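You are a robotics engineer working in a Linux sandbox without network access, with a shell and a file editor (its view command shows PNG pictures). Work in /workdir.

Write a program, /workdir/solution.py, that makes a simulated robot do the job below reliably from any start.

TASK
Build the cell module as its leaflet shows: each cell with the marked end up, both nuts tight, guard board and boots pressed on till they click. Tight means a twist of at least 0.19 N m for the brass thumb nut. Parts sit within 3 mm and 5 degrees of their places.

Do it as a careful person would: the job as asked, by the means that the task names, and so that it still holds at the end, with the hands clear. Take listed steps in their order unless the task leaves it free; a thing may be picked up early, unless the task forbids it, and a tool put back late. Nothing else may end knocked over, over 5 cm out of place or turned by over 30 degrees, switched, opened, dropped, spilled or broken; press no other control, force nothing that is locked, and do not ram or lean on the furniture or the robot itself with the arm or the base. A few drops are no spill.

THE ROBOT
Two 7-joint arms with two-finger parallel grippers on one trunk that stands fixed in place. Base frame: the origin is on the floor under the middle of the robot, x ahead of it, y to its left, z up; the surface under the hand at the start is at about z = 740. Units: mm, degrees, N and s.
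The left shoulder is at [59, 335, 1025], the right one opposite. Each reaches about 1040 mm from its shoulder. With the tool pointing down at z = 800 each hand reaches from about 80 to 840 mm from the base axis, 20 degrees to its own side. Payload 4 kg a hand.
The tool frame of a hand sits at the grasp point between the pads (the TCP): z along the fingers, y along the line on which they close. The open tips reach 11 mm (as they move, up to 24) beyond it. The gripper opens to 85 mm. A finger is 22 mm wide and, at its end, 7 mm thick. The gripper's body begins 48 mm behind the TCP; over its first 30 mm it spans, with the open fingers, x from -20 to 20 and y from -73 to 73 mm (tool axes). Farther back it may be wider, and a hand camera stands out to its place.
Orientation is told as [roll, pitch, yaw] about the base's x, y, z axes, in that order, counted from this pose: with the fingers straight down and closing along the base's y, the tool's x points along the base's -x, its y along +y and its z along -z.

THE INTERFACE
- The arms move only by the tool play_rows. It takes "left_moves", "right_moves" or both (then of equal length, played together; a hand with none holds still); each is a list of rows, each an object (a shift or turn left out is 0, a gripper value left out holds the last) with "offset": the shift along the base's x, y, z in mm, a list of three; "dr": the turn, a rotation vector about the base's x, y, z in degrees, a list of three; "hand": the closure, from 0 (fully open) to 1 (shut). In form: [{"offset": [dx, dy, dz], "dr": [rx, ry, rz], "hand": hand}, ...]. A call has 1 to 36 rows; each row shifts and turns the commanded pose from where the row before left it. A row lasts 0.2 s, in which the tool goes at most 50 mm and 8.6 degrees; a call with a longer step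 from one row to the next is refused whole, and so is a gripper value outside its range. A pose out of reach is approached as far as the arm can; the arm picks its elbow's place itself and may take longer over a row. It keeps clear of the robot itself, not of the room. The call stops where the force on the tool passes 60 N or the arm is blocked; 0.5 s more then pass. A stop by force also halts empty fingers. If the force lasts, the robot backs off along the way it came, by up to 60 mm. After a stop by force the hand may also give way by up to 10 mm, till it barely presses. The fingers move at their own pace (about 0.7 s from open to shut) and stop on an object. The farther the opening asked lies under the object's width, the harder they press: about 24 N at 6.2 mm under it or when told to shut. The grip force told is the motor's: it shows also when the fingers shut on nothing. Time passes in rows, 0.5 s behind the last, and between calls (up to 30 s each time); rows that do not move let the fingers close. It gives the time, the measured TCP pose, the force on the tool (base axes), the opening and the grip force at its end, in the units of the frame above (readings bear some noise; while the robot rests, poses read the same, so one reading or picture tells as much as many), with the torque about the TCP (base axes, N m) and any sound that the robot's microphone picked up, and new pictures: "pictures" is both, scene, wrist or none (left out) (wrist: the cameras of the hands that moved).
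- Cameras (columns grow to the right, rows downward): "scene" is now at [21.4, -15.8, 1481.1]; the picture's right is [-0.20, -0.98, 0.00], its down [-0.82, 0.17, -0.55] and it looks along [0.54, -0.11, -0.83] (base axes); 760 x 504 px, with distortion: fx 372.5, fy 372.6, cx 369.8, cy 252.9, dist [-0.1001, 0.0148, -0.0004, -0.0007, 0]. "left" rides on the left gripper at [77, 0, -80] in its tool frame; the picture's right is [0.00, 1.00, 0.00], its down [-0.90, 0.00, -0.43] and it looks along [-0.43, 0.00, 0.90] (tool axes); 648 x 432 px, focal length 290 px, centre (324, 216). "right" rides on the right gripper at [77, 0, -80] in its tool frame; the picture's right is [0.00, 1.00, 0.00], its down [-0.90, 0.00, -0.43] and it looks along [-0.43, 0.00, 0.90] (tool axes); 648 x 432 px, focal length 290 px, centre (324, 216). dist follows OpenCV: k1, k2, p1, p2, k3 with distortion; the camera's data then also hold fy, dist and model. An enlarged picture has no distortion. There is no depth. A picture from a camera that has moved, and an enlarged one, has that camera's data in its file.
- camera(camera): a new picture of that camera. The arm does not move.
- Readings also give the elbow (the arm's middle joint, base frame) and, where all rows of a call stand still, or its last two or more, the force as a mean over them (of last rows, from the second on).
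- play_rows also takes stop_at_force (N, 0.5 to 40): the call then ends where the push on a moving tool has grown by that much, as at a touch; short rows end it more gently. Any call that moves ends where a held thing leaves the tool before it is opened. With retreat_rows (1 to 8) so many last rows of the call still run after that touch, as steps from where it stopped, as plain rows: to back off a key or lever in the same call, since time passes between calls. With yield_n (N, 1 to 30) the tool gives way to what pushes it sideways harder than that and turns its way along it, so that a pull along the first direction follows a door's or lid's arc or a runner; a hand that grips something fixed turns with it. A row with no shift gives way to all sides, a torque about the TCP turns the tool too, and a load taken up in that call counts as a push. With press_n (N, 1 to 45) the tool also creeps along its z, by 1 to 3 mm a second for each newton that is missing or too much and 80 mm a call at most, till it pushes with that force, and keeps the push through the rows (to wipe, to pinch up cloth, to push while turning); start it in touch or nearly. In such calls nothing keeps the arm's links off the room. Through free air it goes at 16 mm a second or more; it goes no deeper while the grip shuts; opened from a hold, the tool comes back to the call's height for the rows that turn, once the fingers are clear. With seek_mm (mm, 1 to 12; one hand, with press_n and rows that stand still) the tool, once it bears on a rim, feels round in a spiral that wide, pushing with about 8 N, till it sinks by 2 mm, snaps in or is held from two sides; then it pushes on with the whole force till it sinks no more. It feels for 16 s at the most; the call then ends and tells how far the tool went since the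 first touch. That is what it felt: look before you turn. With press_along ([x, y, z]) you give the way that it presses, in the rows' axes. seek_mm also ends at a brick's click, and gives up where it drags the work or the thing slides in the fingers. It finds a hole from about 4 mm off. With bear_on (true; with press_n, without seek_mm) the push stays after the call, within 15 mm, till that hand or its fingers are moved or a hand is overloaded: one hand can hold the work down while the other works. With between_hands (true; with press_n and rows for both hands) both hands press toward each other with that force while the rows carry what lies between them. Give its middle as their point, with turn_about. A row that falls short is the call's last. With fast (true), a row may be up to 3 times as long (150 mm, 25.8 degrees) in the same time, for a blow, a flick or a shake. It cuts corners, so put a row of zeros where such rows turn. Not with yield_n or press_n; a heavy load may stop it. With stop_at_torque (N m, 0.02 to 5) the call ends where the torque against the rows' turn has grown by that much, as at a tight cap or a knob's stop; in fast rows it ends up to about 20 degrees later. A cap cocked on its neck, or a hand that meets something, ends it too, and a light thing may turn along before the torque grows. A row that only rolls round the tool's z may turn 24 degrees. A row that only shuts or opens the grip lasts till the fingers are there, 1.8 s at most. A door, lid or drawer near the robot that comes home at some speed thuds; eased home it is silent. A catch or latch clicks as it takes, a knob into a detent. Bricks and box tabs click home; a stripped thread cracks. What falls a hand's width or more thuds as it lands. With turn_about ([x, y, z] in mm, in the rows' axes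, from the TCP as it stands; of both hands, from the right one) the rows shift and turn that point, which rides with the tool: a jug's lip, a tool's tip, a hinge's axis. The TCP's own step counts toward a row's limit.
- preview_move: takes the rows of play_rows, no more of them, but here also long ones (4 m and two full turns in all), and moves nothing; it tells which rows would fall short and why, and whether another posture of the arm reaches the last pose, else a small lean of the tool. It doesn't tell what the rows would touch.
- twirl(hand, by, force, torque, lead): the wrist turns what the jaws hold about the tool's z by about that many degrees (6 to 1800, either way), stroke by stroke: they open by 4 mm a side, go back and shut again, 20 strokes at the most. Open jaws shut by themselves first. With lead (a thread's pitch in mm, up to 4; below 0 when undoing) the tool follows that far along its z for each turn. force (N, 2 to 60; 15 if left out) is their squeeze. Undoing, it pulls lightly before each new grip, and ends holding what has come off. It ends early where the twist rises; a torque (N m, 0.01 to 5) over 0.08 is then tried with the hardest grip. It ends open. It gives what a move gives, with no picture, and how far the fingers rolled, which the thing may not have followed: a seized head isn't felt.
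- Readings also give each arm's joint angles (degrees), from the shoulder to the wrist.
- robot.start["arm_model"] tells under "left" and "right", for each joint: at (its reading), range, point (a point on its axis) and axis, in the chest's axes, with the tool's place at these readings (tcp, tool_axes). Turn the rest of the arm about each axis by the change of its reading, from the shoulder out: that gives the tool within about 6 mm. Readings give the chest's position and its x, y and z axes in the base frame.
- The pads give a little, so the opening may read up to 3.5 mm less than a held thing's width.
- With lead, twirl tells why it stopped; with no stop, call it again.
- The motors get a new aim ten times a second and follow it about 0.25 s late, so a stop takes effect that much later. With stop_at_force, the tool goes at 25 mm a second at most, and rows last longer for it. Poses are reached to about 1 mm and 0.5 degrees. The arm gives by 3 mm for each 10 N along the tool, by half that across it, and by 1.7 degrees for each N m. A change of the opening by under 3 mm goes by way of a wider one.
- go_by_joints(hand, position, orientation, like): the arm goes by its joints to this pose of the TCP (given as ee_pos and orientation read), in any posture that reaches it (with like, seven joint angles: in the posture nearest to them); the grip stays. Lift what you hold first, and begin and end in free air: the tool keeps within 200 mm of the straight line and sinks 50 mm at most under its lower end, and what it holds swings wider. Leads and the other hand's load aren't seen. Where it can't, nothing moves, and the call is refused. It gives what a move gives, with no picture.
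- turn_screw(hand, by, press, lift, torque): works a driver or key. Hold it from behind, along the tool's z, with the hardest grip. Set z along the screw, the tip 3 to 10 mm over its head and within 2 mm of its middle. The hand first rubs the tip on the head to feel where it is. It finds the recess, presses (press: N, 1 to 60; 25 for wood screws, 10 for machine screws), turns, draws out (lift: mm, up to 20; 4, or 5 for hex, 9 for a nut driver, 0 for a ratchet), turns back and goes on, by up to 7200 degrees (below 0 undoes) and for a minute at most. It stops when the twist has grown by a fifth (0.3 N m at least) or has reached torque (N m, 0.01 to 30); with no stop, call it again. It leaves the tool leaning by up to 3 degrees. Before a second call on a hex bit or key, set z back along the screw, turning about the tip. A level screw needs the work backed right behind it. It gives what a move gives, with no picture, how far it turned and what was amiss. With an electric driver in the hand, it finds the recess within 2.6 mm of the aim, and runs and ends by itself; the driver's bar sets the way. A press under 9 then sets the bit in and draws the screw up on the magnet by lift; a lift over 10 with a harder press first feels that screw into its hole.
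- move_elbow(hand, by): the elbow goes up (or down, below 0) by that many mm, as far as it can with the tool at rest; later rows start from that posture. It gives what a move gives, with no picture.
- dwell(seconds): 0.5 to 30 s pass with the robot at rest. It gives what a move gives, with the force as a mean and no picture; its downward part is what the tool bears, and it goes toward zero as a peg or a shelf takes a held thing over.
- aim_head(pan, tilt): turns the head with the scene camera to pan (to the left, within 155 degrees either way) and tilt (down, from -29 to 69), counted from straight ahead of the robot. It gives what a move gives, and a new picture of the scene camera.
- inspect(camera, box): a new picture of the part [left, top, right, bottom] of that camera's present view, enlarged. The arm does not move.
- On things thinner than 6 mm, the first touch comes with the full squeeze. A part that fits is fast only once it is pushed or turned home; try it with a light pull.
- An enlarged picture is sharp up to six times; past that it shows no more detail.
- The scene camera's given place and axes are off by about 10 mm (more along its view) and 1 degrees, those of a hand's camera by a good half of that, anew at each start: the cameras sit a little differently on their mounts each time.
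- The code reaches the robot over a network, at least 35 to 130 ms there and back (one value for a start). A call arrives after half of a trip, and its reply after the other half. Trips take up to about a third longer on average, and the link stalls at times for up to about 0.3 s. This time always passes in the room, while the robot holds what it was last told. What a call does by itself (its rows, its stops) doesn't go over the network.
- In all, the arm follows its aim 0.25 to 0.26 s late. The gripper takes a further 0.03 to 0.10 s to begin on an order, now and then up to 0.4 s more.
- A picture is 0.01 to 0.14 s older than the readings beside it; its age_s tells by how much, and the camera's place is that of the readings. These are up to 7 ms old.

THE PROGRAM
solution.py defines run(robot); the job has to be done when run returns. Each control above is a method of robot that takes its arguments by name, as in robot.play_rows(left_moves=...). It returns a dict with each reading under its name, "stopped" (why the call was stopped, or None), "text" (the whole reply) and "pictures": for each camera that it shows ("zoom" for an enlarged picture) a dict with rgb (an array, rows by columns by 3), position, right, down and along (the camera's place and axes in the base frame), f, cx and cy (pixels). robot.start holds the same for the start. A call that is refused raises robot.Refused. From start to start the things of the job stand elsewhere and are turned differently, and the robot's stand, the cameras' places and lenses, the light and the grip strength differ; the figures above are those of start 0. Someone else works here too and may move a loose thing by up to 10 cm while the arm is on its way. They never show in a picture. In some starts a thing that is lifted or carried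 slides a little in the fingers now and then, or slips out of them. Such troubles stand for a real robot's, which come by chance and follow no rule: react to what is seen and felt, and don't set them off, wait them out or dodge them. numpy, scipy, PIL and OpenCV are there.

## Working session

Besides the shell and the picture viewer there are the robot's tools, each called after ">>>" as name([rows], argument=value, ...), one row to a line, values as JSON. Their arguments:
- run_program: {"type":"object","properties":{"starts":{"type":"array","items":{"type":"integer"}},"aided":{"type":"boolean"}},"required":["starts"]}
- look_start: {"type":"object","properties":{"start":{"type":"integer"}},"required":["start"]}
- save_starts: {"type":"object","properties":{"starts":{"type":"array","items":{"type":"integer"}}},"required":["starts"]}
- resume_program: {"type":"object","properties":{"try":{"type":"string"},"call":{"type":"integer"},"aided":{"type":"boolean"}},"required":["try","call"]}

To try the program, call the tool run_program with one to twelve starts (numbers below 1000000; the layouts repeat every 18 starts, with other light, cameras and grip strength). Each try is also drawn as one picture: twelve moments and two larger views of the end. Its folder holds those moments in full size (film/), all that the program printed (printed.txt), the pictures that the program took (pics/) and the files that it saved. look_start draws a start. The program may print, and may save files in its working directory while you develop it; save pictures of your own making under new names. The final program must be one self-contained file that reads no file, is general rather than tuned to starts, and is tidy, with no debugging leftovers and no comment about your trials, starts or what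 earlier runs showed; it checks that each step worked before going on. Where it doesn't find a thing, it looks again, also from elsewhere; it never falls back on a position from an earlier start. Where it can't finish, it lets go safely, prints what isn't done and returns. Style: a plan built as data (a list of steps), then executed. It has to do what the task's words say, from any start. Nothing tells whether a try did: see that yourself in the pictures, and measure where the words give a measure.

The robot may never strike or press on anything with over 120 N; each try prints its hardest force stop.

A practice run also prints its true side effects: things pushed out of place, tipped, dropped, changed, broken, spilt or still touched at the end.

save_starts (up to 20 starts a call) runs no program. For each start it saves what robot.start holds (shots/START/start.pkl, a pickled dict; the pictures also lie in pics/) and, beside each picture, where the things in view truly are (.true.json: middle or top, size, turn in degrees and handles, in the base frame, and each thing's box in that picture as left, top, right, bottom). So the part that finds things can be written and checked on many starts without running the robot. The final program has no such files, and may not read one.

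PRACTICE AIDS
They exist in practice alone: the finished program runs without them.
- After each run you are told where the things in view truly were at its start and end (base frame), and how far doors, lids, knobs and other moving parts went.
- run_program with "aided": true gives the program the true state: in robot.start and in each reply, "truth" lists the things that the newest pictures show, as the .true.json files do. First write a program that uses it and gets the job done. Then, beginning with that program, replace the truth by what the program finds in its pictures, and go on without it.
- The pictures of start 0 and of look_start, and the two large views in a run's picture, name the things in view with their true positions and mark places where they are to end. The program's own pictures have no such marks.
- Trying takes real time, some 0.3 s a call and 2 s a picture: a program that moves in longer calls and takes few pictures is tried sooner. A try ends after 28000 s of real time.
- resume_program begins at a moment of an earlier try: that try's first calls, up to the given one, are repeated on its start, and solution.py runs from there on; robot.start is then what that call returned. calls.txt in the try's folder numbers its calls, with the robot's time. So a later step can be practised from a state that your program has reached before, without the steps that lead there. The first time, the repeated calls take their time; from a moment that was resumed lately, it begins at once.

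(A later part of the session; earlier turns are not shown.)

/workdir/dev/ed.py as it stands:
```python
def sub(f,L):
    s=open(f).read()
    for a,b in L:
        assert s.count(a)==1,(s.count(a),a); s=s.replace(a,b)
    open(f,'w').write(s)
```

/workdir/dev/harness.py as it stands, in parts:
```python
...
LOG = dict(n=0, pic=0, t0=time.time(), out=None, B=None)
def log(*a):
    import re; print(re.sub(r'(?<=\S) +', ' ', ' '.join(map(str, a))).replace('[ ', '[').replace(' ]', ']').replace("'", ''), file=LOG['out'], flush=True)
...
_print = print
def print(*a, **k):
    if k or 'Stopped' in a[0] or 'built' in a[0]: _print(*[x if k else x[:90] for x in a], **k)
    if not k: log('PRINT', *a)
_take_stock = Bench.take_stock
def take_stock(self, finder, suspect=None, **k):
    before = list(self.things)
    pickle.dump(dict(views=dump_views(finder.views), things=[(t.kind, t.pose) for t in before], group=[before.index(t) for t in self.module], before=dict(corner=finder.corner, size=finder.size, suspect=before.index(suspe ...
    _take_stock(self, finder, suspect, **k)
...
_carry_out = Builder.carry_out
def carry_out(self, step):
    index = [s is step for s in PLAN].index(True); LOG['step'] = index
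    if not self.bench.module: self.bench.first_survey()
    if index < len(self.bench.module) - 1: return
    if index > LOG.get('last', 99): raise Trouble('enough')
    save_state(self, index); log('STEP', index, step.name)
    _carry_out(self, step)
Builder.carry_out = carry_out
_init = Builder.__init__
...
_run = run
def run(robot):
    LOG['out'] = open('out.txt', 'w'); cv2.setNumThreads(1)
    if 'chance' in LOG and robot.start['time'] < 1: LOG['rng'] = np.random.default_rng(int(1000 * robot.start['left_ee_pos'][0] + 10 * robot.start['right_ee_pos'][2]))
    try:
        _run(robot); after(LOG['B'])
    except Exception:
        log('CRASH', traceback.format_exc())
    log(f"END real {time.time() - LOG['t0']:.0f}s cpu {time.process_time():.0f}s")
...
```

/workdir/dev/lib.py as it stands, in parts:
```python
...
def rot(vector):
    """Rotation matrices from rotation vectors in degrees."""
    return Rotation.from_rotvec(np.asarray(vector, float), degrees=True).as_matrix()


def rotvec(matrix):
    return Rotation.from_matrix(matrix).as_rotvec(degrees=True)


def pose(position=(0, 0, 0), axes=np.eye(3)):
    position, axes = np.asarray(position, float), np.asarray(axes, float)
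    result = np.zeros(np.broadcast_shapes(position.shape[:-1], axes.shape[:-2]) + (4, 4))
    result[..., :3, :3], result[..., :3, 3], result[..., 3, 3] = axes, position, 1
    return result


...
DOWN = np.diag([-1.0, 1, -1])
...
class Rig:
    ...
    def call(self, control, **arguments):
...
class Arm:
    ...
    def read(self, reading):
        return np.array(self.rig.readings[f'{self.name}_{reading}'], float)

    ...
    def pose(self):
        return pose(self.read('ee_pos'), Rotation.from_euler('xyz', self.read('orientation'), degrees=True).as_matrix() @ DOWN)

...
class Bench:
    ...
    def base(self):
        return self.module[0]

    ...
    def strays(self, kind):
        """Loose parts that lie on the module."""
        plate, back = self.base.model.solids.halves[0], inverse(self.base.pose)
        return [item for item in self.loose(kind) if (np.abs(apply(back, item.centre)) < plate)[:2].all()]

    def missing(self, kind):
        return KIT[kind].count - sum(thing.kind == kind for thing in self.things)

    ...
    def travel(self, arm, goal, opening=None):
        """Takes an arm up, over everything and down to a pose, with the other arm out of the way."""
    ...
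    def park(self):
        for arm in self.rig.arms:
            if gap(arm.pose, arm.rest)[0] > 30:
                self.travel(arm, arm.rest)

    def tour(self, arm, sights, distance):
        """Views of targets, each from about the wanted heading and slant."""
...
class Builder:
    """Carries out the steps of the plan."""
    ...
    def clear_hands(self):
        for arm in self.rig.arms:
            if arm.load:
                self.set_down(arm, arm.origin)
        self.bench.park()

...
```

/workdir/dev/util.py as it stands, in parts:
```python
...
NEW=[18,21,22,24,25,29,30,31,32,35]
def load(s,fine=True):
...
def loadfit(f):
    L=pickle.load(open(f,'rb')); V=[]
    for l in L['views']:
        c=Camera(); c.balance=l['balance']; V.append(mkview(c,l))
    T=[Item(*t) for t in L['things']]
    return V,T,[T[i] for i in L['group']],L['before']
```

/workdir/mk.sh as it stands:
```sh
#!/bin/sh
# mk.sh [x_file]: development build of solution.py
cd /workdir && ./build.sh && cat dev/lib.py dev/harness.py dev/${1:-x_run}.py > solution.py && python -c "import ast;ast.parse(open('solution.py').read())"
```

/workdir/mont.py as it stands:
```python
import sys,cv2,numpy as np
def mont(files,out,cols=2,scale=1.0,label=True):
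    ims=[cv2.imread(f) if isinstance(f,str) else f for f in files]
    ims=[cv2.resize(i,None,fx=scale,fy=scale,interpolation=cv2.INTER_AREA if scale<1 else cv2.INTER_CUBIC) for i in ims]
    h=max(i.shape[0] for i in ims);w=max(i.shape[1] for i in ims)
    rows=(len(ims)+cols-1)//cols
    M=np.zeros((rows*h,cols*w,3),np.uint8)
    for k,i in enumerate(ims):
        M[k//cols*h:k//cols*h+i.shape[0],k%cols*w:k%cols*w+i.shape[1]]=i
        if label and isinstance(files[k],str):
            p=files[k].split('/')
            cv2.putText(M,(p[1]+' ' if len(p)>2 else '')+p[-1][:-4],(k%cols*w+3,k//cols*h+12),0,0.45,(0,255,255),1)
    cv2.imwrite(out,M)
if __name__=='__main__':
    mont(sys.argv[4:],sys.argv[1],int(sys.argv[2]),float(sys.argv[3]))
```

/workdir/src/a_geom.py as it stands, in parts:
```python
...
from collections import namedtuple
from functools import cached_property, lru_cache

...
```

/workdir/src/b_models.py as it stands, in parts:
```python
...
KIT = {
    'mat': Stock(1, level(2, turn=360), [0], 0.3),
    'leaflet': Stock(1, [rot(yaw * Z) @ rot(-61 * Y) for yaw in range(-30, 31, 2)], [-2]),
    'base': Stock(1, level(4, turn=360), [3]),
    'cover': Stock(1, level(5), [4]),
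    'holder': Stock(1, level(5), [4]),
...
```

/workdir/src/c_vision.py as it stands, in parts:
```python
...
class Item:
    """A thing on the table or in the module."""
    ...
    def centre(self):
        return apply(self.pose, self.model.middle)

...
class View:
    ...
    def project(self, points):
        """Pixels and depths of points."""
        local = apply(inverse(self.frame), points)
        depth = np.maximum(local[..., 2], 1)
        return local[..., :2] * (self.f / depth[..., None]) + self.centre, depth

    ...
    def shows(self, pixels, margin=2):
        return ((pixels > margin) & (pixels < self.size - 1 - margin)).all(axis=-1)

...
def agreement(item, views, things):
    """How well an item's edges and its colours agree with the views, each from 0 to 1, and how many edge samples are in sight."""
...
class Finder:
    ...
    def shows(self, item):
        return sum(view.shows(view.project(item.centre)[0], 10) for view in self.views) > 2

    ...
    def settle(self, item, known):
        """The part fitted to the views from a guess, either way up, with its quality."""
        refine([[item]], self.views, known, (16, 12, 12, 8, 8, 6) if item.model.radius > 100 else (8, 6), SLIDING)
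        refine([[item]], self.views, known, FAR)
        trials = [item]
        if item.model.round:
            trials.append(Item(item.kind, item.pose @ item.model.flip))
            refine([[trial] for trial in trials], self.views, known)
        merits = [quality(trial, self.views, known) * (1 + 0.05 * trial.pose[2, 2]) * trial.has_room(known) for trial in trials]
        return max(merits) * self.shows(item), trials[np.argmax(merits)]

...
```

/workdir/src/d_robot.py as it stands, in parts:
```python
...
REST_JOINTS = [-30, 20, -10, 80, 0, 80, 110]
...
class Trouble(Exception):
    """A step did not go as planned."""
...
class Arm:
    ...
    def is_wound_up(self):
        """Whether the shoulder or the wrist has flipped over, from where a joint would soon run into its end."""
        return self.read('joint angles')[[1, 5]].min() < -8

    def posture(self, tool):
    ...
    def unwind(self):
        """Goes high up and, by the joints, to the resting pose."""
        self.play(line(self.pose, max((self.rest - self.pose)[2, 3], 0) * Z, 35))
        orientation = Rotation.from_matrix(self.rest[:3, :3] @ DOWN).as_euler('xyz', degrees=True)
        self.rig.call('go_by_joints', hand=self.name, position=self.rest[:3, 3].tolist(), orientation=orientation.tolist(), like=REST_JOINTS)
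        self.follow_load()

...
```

```bash
cd /workdir && cat > /tmp/f.py <<'E'
import sys; sys.path[:0]=['/workdir/dev']
from util import *
V,cams,mid,_=load(31); T=[Item(*t) for t in pickle.load(open(f'/workdir/dev/cache/items31.pkl','rb'))]
for t in T:
    if t.kind=='sleeve': print(t.centre,t.pose[:3,2],agreement(t,V,T),[agreement(t,[v],T).samples for v in V])
ims=[]
for d in ('021_start67','021_start71','021_start42'):
    V=loadfit(sorted(glob.glob(f'/workdir/runs/{d}/stock*.pkl'))[0])[0]; mid=pickle.load(open(f'/workdir/runs/{d}/state00.pkl','rb'))['middle']
    ims.append([''.join('%x'%sum(v.shows(v.project(mid+[x,y,20])[0],10) for v in V) for y in range(400,-401,-25)) for x in range(280,-421,-50)])
for r in zip(range(280,-421,-50),*ims): print('%4d'%r[0],*r[1:])
for s in NEW:
    K={k:p for k,p in pickle.load(open(f'/workdir/dev/cache/items{s}.pkl','rb'))}
    print((K['shirts']-K['bin'])[:2,3].round(), (K['mat']-K['bin'])[:2,3].round(), rotvec(K['shirts'][:3,:3])[2].round(1),end='; ')
E
python /tmp/f.py
```

```text
[ 466.36 -251.21  770.94] [-0.01  0.01  1.  ] Agreement(edges=np.float64(0.7756249811438707), colours=np.float64(0.9840764331210191), samples=358) [0, 0, 0, 92, 0, 0, 0, 0, 0, 0, 0, 0, 0, 92, 0, 87, 0, 87]
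[ 875.86 -232.31  767.73] [0.46 0.03 0.89] Agreement(edges=np.float64(0.45832150683012884), colours=np.float64(0.9943609022556391), samples=299) [0, 0, 100, 0, 0, 0, 0, 0, 0, 0, 0, 100, 0, 0, 0, 0, 0, 99]
 280 222223333233555565555333333322222 222222122224445556444432333222222 222223232233445555554432322222222
 230 222334433455455565554554344433222 222333442344445566555443344443222 222333444454445555665554333332222
 180 223334455666656566656666554433322 223334445555555667666666544443322 223334455565545666767665554433322
 130 233345555666656787656666555533332 233334455665556788765666654443332 333345555666555767766665555543332
  80 334455555666656686656666556554433 333345555556667788656655555443333 334466666776556888756665555544432
  30 444456666667768888667766666553333 3445666666666788a9886666555543333 33345666666676789a877666666654444
 -20 3445555666666699aa666666665443333 3345566666666788bb887776666643333 2234455666666779ba877777666544443
 -70 233556777888898889888888886655443 24567777999876778a998888865544432 144466788998878899888888777655543
-120 3556666666665788a9776666665555444 3333466666667568a8776767777764432 2344455666765677a8886777666655333
-170 344445554455566778666554444444444 333333345665557788776666555433333 333444455544557888765555455555555
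-220 334333344445557778765544433333443 333333334455577787655554543333333 333343334445567887755444444333444
-270 122333334445567778765544333333331 233333333345666787755544333333333 223333333445566877765444433333333
-320 111333333344666677665444333333211 122333333335666775654333333333322 222333333444566755565444333333322
-370 001133332213333444333322222221100 111123333333455665432333333332211 111122332234445554444433333322221
-420 000000000011222110122210000000000 000000000222224321221111121111110 000000000012222233443221111111100
[ -49. 1034.] [ -1. 564.] 0.5; [ -49. 1034.] [  2. 562.] 0.9; [ -50. 1034.] [ -1. 564.] 0.8; [ -50. 1034.] [ -2. 564.] 0.5; [ -48. 1035.] [ -1. 564.] 0.5; [ -48. 1034.] [  1. 564.] 0.5; [ -49. 1035.] [ -1. 564.] 0.5; [ -50. 1035.] [ -2. 564.] 0.6; [ -49. 1034.] [ -0. 564.] 0.7; [ -50. 1034.] [ -1. 564.] 0.7; 
```

```bash
cd /workdir && cat > /tmp/e.py <<'E'
import sys; sys.path[:0]=['/workdir/dev']
from ed import sub
sub('/workdir/src/c_vision.py',[("return max(merits) * self.shows(item), trials","return max(merits), trials")])
E
python /tmp/e.py; cat > dev/x_joints.py <<'E'
def run(robot):
    LOG['out'] = open('out.txt', 'w'); B = Builder(robot); b = B.bench; L, R = B.rig.arms
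    log([a.read('joint angles') for a in B.rig.arms])
    try:
        b.park()
        for arm in (L, R):
            b.travel(arm, pose((550, 0, 920), DOWN))
            for like in ([60, 30, 0, 120, -170, -60, 150], [150, -40, 140, 90, 20, 70, 0], [-130, -41, -70, 126, -46, 99, -56]):
                g = pose((450, arm.side * 50, 980), rot(40 * Z) @ DOWN)
                b.travel(arm, g)
                try:
                    r = B.rig.call('go_by_joints', hand=arm.name, position=g[:3, 3].tolist(), orientation=[0, 0, 40], like=like)
                except Trouble as t: log('SETUP', t); continue
                try: b.travel(arm, pose((600, 0, 920), DOWN))
                except Trouble as t: log('FAIL', t)
    except Exception: log(traceback.format_exc())
E
./mk.sh x_joints; cd dev;  (ulimit -v 2500000; timeout 550 python det.py 31 22)
```

```text
31 13+28s mat57 lea64 bas62 cov58 hol83 cel63 pla78 boa54 sen65 nut48 red61 bla68 sle71
22 12+14s mat56 lea60 bas63 cov64 hol78 cel60 pla76 boa59 sen63 nut51 red71 bla62 sle71
```

>>> run_program(starts=[38], aided=true)

```text
start 38: the program ran to its end; ended at 177 s after 38 calls; force stops 0; side effects: none; picture: runs/022_start38/film.png
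truly, at the start (base frame, mm): module base middle [393.0, 67.0, 798.0], turned -103.0 degrees; temperature sensor middle [503.0, 7.0, 769.0], turned 52.0 degrees; teal cell middle [445.0, 255.0, 775.0], turned 65.0 degrees; teal cell middle [616.0, 200.0, 781.0], turned 137.0 degrees; teal cell middle [510.0, 200.0, 781.0], turned -176.0 degrees; teal cell middle [669.0, 255.0, 781.0], turned -129.0 degrees; teal cell middle [589.0, -49.0, 781.0], turned -94.0 degrees; teal cell middle [616.0, 255.0, 781.0], turned -35.0 degrees; teal cell middle [563.0, 255.0, 781.0], turned 12.0 degrees; teal cell middle [669.0, 200.0, 781.0], turned 59.0 degrees; spacer sleeve middle [496.0, -37.0, 771.0], turned 33.0 degrees; spacer sleeve middle [571.0, 5.0, 771.0], turned -90.0 degrees; upper cell holder middle [737.0, 65.0, 760.0], turned -90.0 degrees; copper bus plate middle [635.0, 100.0, 757.0], turned -90.0 degrees; copper bus plate middle [635.0, 15.0, 757.0], turned -90.0 degrees; clamp cover middle [736.0, -164.0, 764.0], turned -111.0 degrees
truly, at the end (base frame, mm): module base middle [393.0, 67.0, 798.0], turned -103.0 degrees; temperature sensor middle [503.0, 7.0, 769.0], turned 52.0 degrees; teal cell middle [445.0, 255.0, 775.0], turned 65.0 degrees; teal cell middle [616.0, 200.0, 781.0], turned 137.0 degrees; teal cell middle [510.0, 200.0, 781.0], turned -176.0 degrees; teal cell middle [669.0, 255.0, 781.0], turned -129.0 degrees; teal cell middle [589.0, -49.0, 781.0], turned -94.0 degrees; teal cell middle [616.0, 255.0, 781.0], turned -35.0 degrees; teal cell middle [563.0, 255.0, 781.0], turned 12.0 degrees; teal cell middle [669.0, 200.0, 781.0], turned 59.0 degrees; spacer sleeve middle [496.0, -37.0, 771.0], turned 33.0 degrees; spacer sleeve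 middle [571.0, 5.0, 771.0], turned -90.0 degrees; upper cell holder middle [737.0, 65.0, 760.0], turned -90.0 degrees; copper bus plate middle [635.0, 100.0, 757.0], turned -90.0 degrees; copper bus plate middle [635.0, 15.0, 757.0], turned -90.0 degrees; clamp cover middle [736.0, -164.0, 764.0], turned -111.0 degrees
```

```bash
cd /workdir && cut -c1-260 runs/022_start38/out.txt | sed 's/ F \[[^]]*\]//'
```

```text
[array([136.3, -49.3, 82.2, 95.9, 48.7, 92. , 124.]), array([1.6, 20.5, -38. , 80.8, 12.6, 82.9, 140.6])]
  #1 t1 l 2 [0. 0. 54.6] w85.3 
  #2 t9 l go_by_joints {position: [453.7, 496.1, 1064.7], orientation: [0.0, 0.0, 89.99999999999999], like: [-30, 20, -10, 80, 0, 80, 110]} w85.3 [-28. 16. -7. 84. 2. 80. 111.] 
  #3 t11 l 5 [0.2 -0.2 -0.1] w85.3 
  #4 t15 r 15 [8.8 -376.1 -8.6] w85.3 [-31. 17. -10. 83. 3. 80. 111.] 
  #5 t19 l 16 [96.9 -496.3 -143.9] w85.3 [20. 48. -31. 63. 23. 75. 132.] 
  #6 t21 l 9 [-100.2 50.2 58.1] w85.3 
  #7 t25 l go_by_joints {position: [450.0, 50.0, 980.0], orientation: [0, 0, 40], like: [60, 30, 0, 120, -170, -60, 150]} w85.3 [59. 29. 38. 86. -18. 72. 120.] 
  #8 t28 l 9 [150.2 -49.5 -59.9] w85.3 
  #9 t30 l 9 [-149.9 50.8 62.3] w85.3 
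  #10 t36 l go_by_joints {position: [450.0, 50.0, 980.0], orientation: [0, 0, 40], like: [150, -40, 140, 90, 20, 70, 0]} w85.3 [173. -50. 97. 86. 50. 88. 64.] 
  #11 t37 l 3 [0. 0. 84.9] w85.3 
  #12 t47 l go_by_joints {position: [453.7, 496.1, 1064.7], orientation: [0.0, 0.0, 89.99999999999999], like: [-30, 20, -10, 80, 0, 80, 110]} w85.3 [-30. 17. -10. 84. 3. 80. 110.] 
  #13 t51 l 16 [146. -495.8 -144.6] w85.3 [21. 55. -31. 48. 25. 83. 137.] 
  #14 t52 l 3 [-4. 3.6 -2.3] w85.3 
  #15 t55 l 9 [-148.3 47.8 59.5] w85.3 
  #16 t56 l 3 [4.5 -1.1 3.4] w85.3 
  #17 t59 l go_by_joints {position: [450.0, 50.0, 980.0], orientation: [0, 0, 40], like: [-130, -41, -70, 126, -46, 99, -56]} w85.3 [-3. 50. -80. 83. 49. 87. 64.] 
  #18 t62 l 9 [149.6 -50.2 -59.2] w85.3 
  #19 t66 l 16 [-144.3 494.4 142.] w85.3 [-68. 44. -92. 83. 44. 96. 72.] 
  #20 t70 r 16 [99.1 505.6 -144.8] w85.3 [19. 48. -33. 63. 25. 75. 131.] 
  #21 t75 r 22 [-50.2 -24.8 30.2] w85.3 [34. 34. -0. 76. 0. 69. 0.] 
  #22 t82 r 26 [-48.6 -23.9 29.5] w85.3 [62. 30. 43. 86. -22. 72. -156.] 
  #23 t92 r go_by_joints {position: [450.0, -50.0, 980.0], orientation: [0, 0, 40], like: [60, 30, 0, 120, -170, -60, 150]} w85.3 [9. 33. -43. 84. -157. -72. -15.] 
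  #24 t93 r 3 [0. 0. 85.] w85.3 
  #25 t102 r go_by_joints {position: [450.1, -505.4, 1064.7], orientation: [0.0, 0.0, -89.99999999999999], like: [-30, 20, -10, 80, 0, 80, 110]} w85.3 [-32. 17. -10. 83. 3. 80. 112.] 
  #26 t106 r 17 [149.6 506.1 -144.8] w85.3 [20. 54. -31. 50. 25. 81. 136.] 
  #27 t112 r 22 [-75.6 -24.2 30.5] w85.3 [34. 38. 1. 70. -1. 72. 1.] 
  #28 t118 r 25 [-73.8 -26.2 28.9] w85.3 [63. 30. 44. 86. -22. 73. -156.] 
  #29 t121 r go_by_joints {position: [450.0, -50.0, 980.0], orientation: [0, 0, 40], like: [150, -40, 140, 90, 20, 70, 0]} w85.3 [76. 68. 112. 86. -67. 112. -121.] 
  #30 t128 r 25 [74.9 25.2 -30.] w85.3 [62. 49. 63. 72. -42. 84. 30.] 
  #31 t133 r 22 [74.6 26.3 -28.8] w85.3 [43. 52. 31. 51. -24. 82. 161.] 
  #32 t138 r 22 [-74.8 -26.4 28.9] w85.3 [63. 48. 64. 72. -42. 83. 30.] 
  #33 t144 r 25 [-73.3 -25.8 29.3] w85.3 [78. 58. 99. 86. -58. 100. -126.] 
  #34 t157 r go_by_joints {position: [450.0, -50.0, 980.0], orientation: [0, 0, 40], like: [-130, -41, -70, 126, -46, 99, -56]} w85.3 [-107. -65. -73. 83. -66. 108. -122.] 
  #35 t158 r 3 [0. 0. 85.] w85.3 
  #36 t172 r go_by_joints {position: [450.1, -505.4, 1064.7], orientation: [0.0, 0.0, -89.99999999999999], like: [-30, 20, -10, 80, 0, 80, 110]} w85.3 [-33. 17. -11. 84. 3. 80. 111.] 
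  #37 t176 r 17 [149.8 504.9 -144.9] w85.3 [20. 54. -31. 50. 25. 82. 137.] 
  #38 t177 r 3 [0. 3.9 -3.2] w85.3 
```

```bash
cd /workdir && cat > /tmp/e.py <<'E'
import sys; sys.path[:0]=['/workdir/dev']
from ed import sub
sub('/workdir/src/d_robot.py',[("""        return self.read('joint angles')[[1, 5]].min() < -8
""","""        joints = self.read('joint angles')
        return min(joints[1], joints[5]) < -8 or abs(joints[2]) > 100
"""),
("""        self.rig.call('go_by_joints', hand=self.name, position=self.rest[:3, 3].tolist(), orientation=orientation.tolist(), like=REST_JOINTS)
""","""        with suppress(Trouble):
            self.rig.call('go_by_joints', hand=self.name, position=self.rest[:3, 3].tolist(),
                          orientation=orientation.tolist(), like=REST_JOINTS)
"""),("Goes high up and, by the joints, to the resting pose.","Goes high up and, if the robot finds a way, by the joints to the resting pose.")])
sub('/workdir/src/a_geom.py',[("from functools","from contextlib import suppress\nfrom functools")])
sub('/workdir/dev/harness.py',[("""    _carry_out(self, step)
""","""    LOG['said'] = []
    try: _carry_out(self, step)
    except (Trouble, GiveUp) as t:
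        if 'rng' not in LOG: raise Trouble(t)
        log('PRINT FAILED', step.name, t); _print('FAILED', step.name); self.clear_hands(); b = self.bench
        V = b.tour(self.rig.arms[int(b.base.centre[1] < 0)], [(b.base.pose[:3, 3] + 60 * X, 0, 10)], 480)
        for v in V: cv2.imwrite(f'failed{index}.jpg', v.rgb[:, :, ::-1])
        for t in self.rig.readings.get('truth') or []:
            if step.kind in t['name']: log('TRUE', t['name'], t['centre'], t['tilt'])
        if b.strays(step.kind) or step.kind in ('holder', 'cover'): raise Trouble('failed')
        KIT[step.kind] = KIT[step.kind]._replace(count=KIT[step.kind].count - b.missing(step.kind))
class GiveUp(Exception): pass
"""),
("""    if not k: log('PRINT', *a)
""","""    if not k: log('PRINT', *a)
    if not k and 'rng' in LOG and re.search('in sight|no way', a[0]) and 'Stopped' not in a[0]:
        if a[0] in LOG['said'] or 'in sight' in a[0]: raise GiveUp(a[0])
        LOG['said'].append(a[0])
"""),
("""    try:
        _run(robot)""","""    if 'rng' in LOG and LOG['rng'].random() < 0.5: LOG['chance']['cell'] = 0
    try:
        _run(robot)""")])
E
python /tmp/e.py; echo "LOG['chance'] = {'*': 0.55, 'cell': 0.4}" > dev/x_drop.py; ./mk.sh x_drop
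```

```text
(no output)
```

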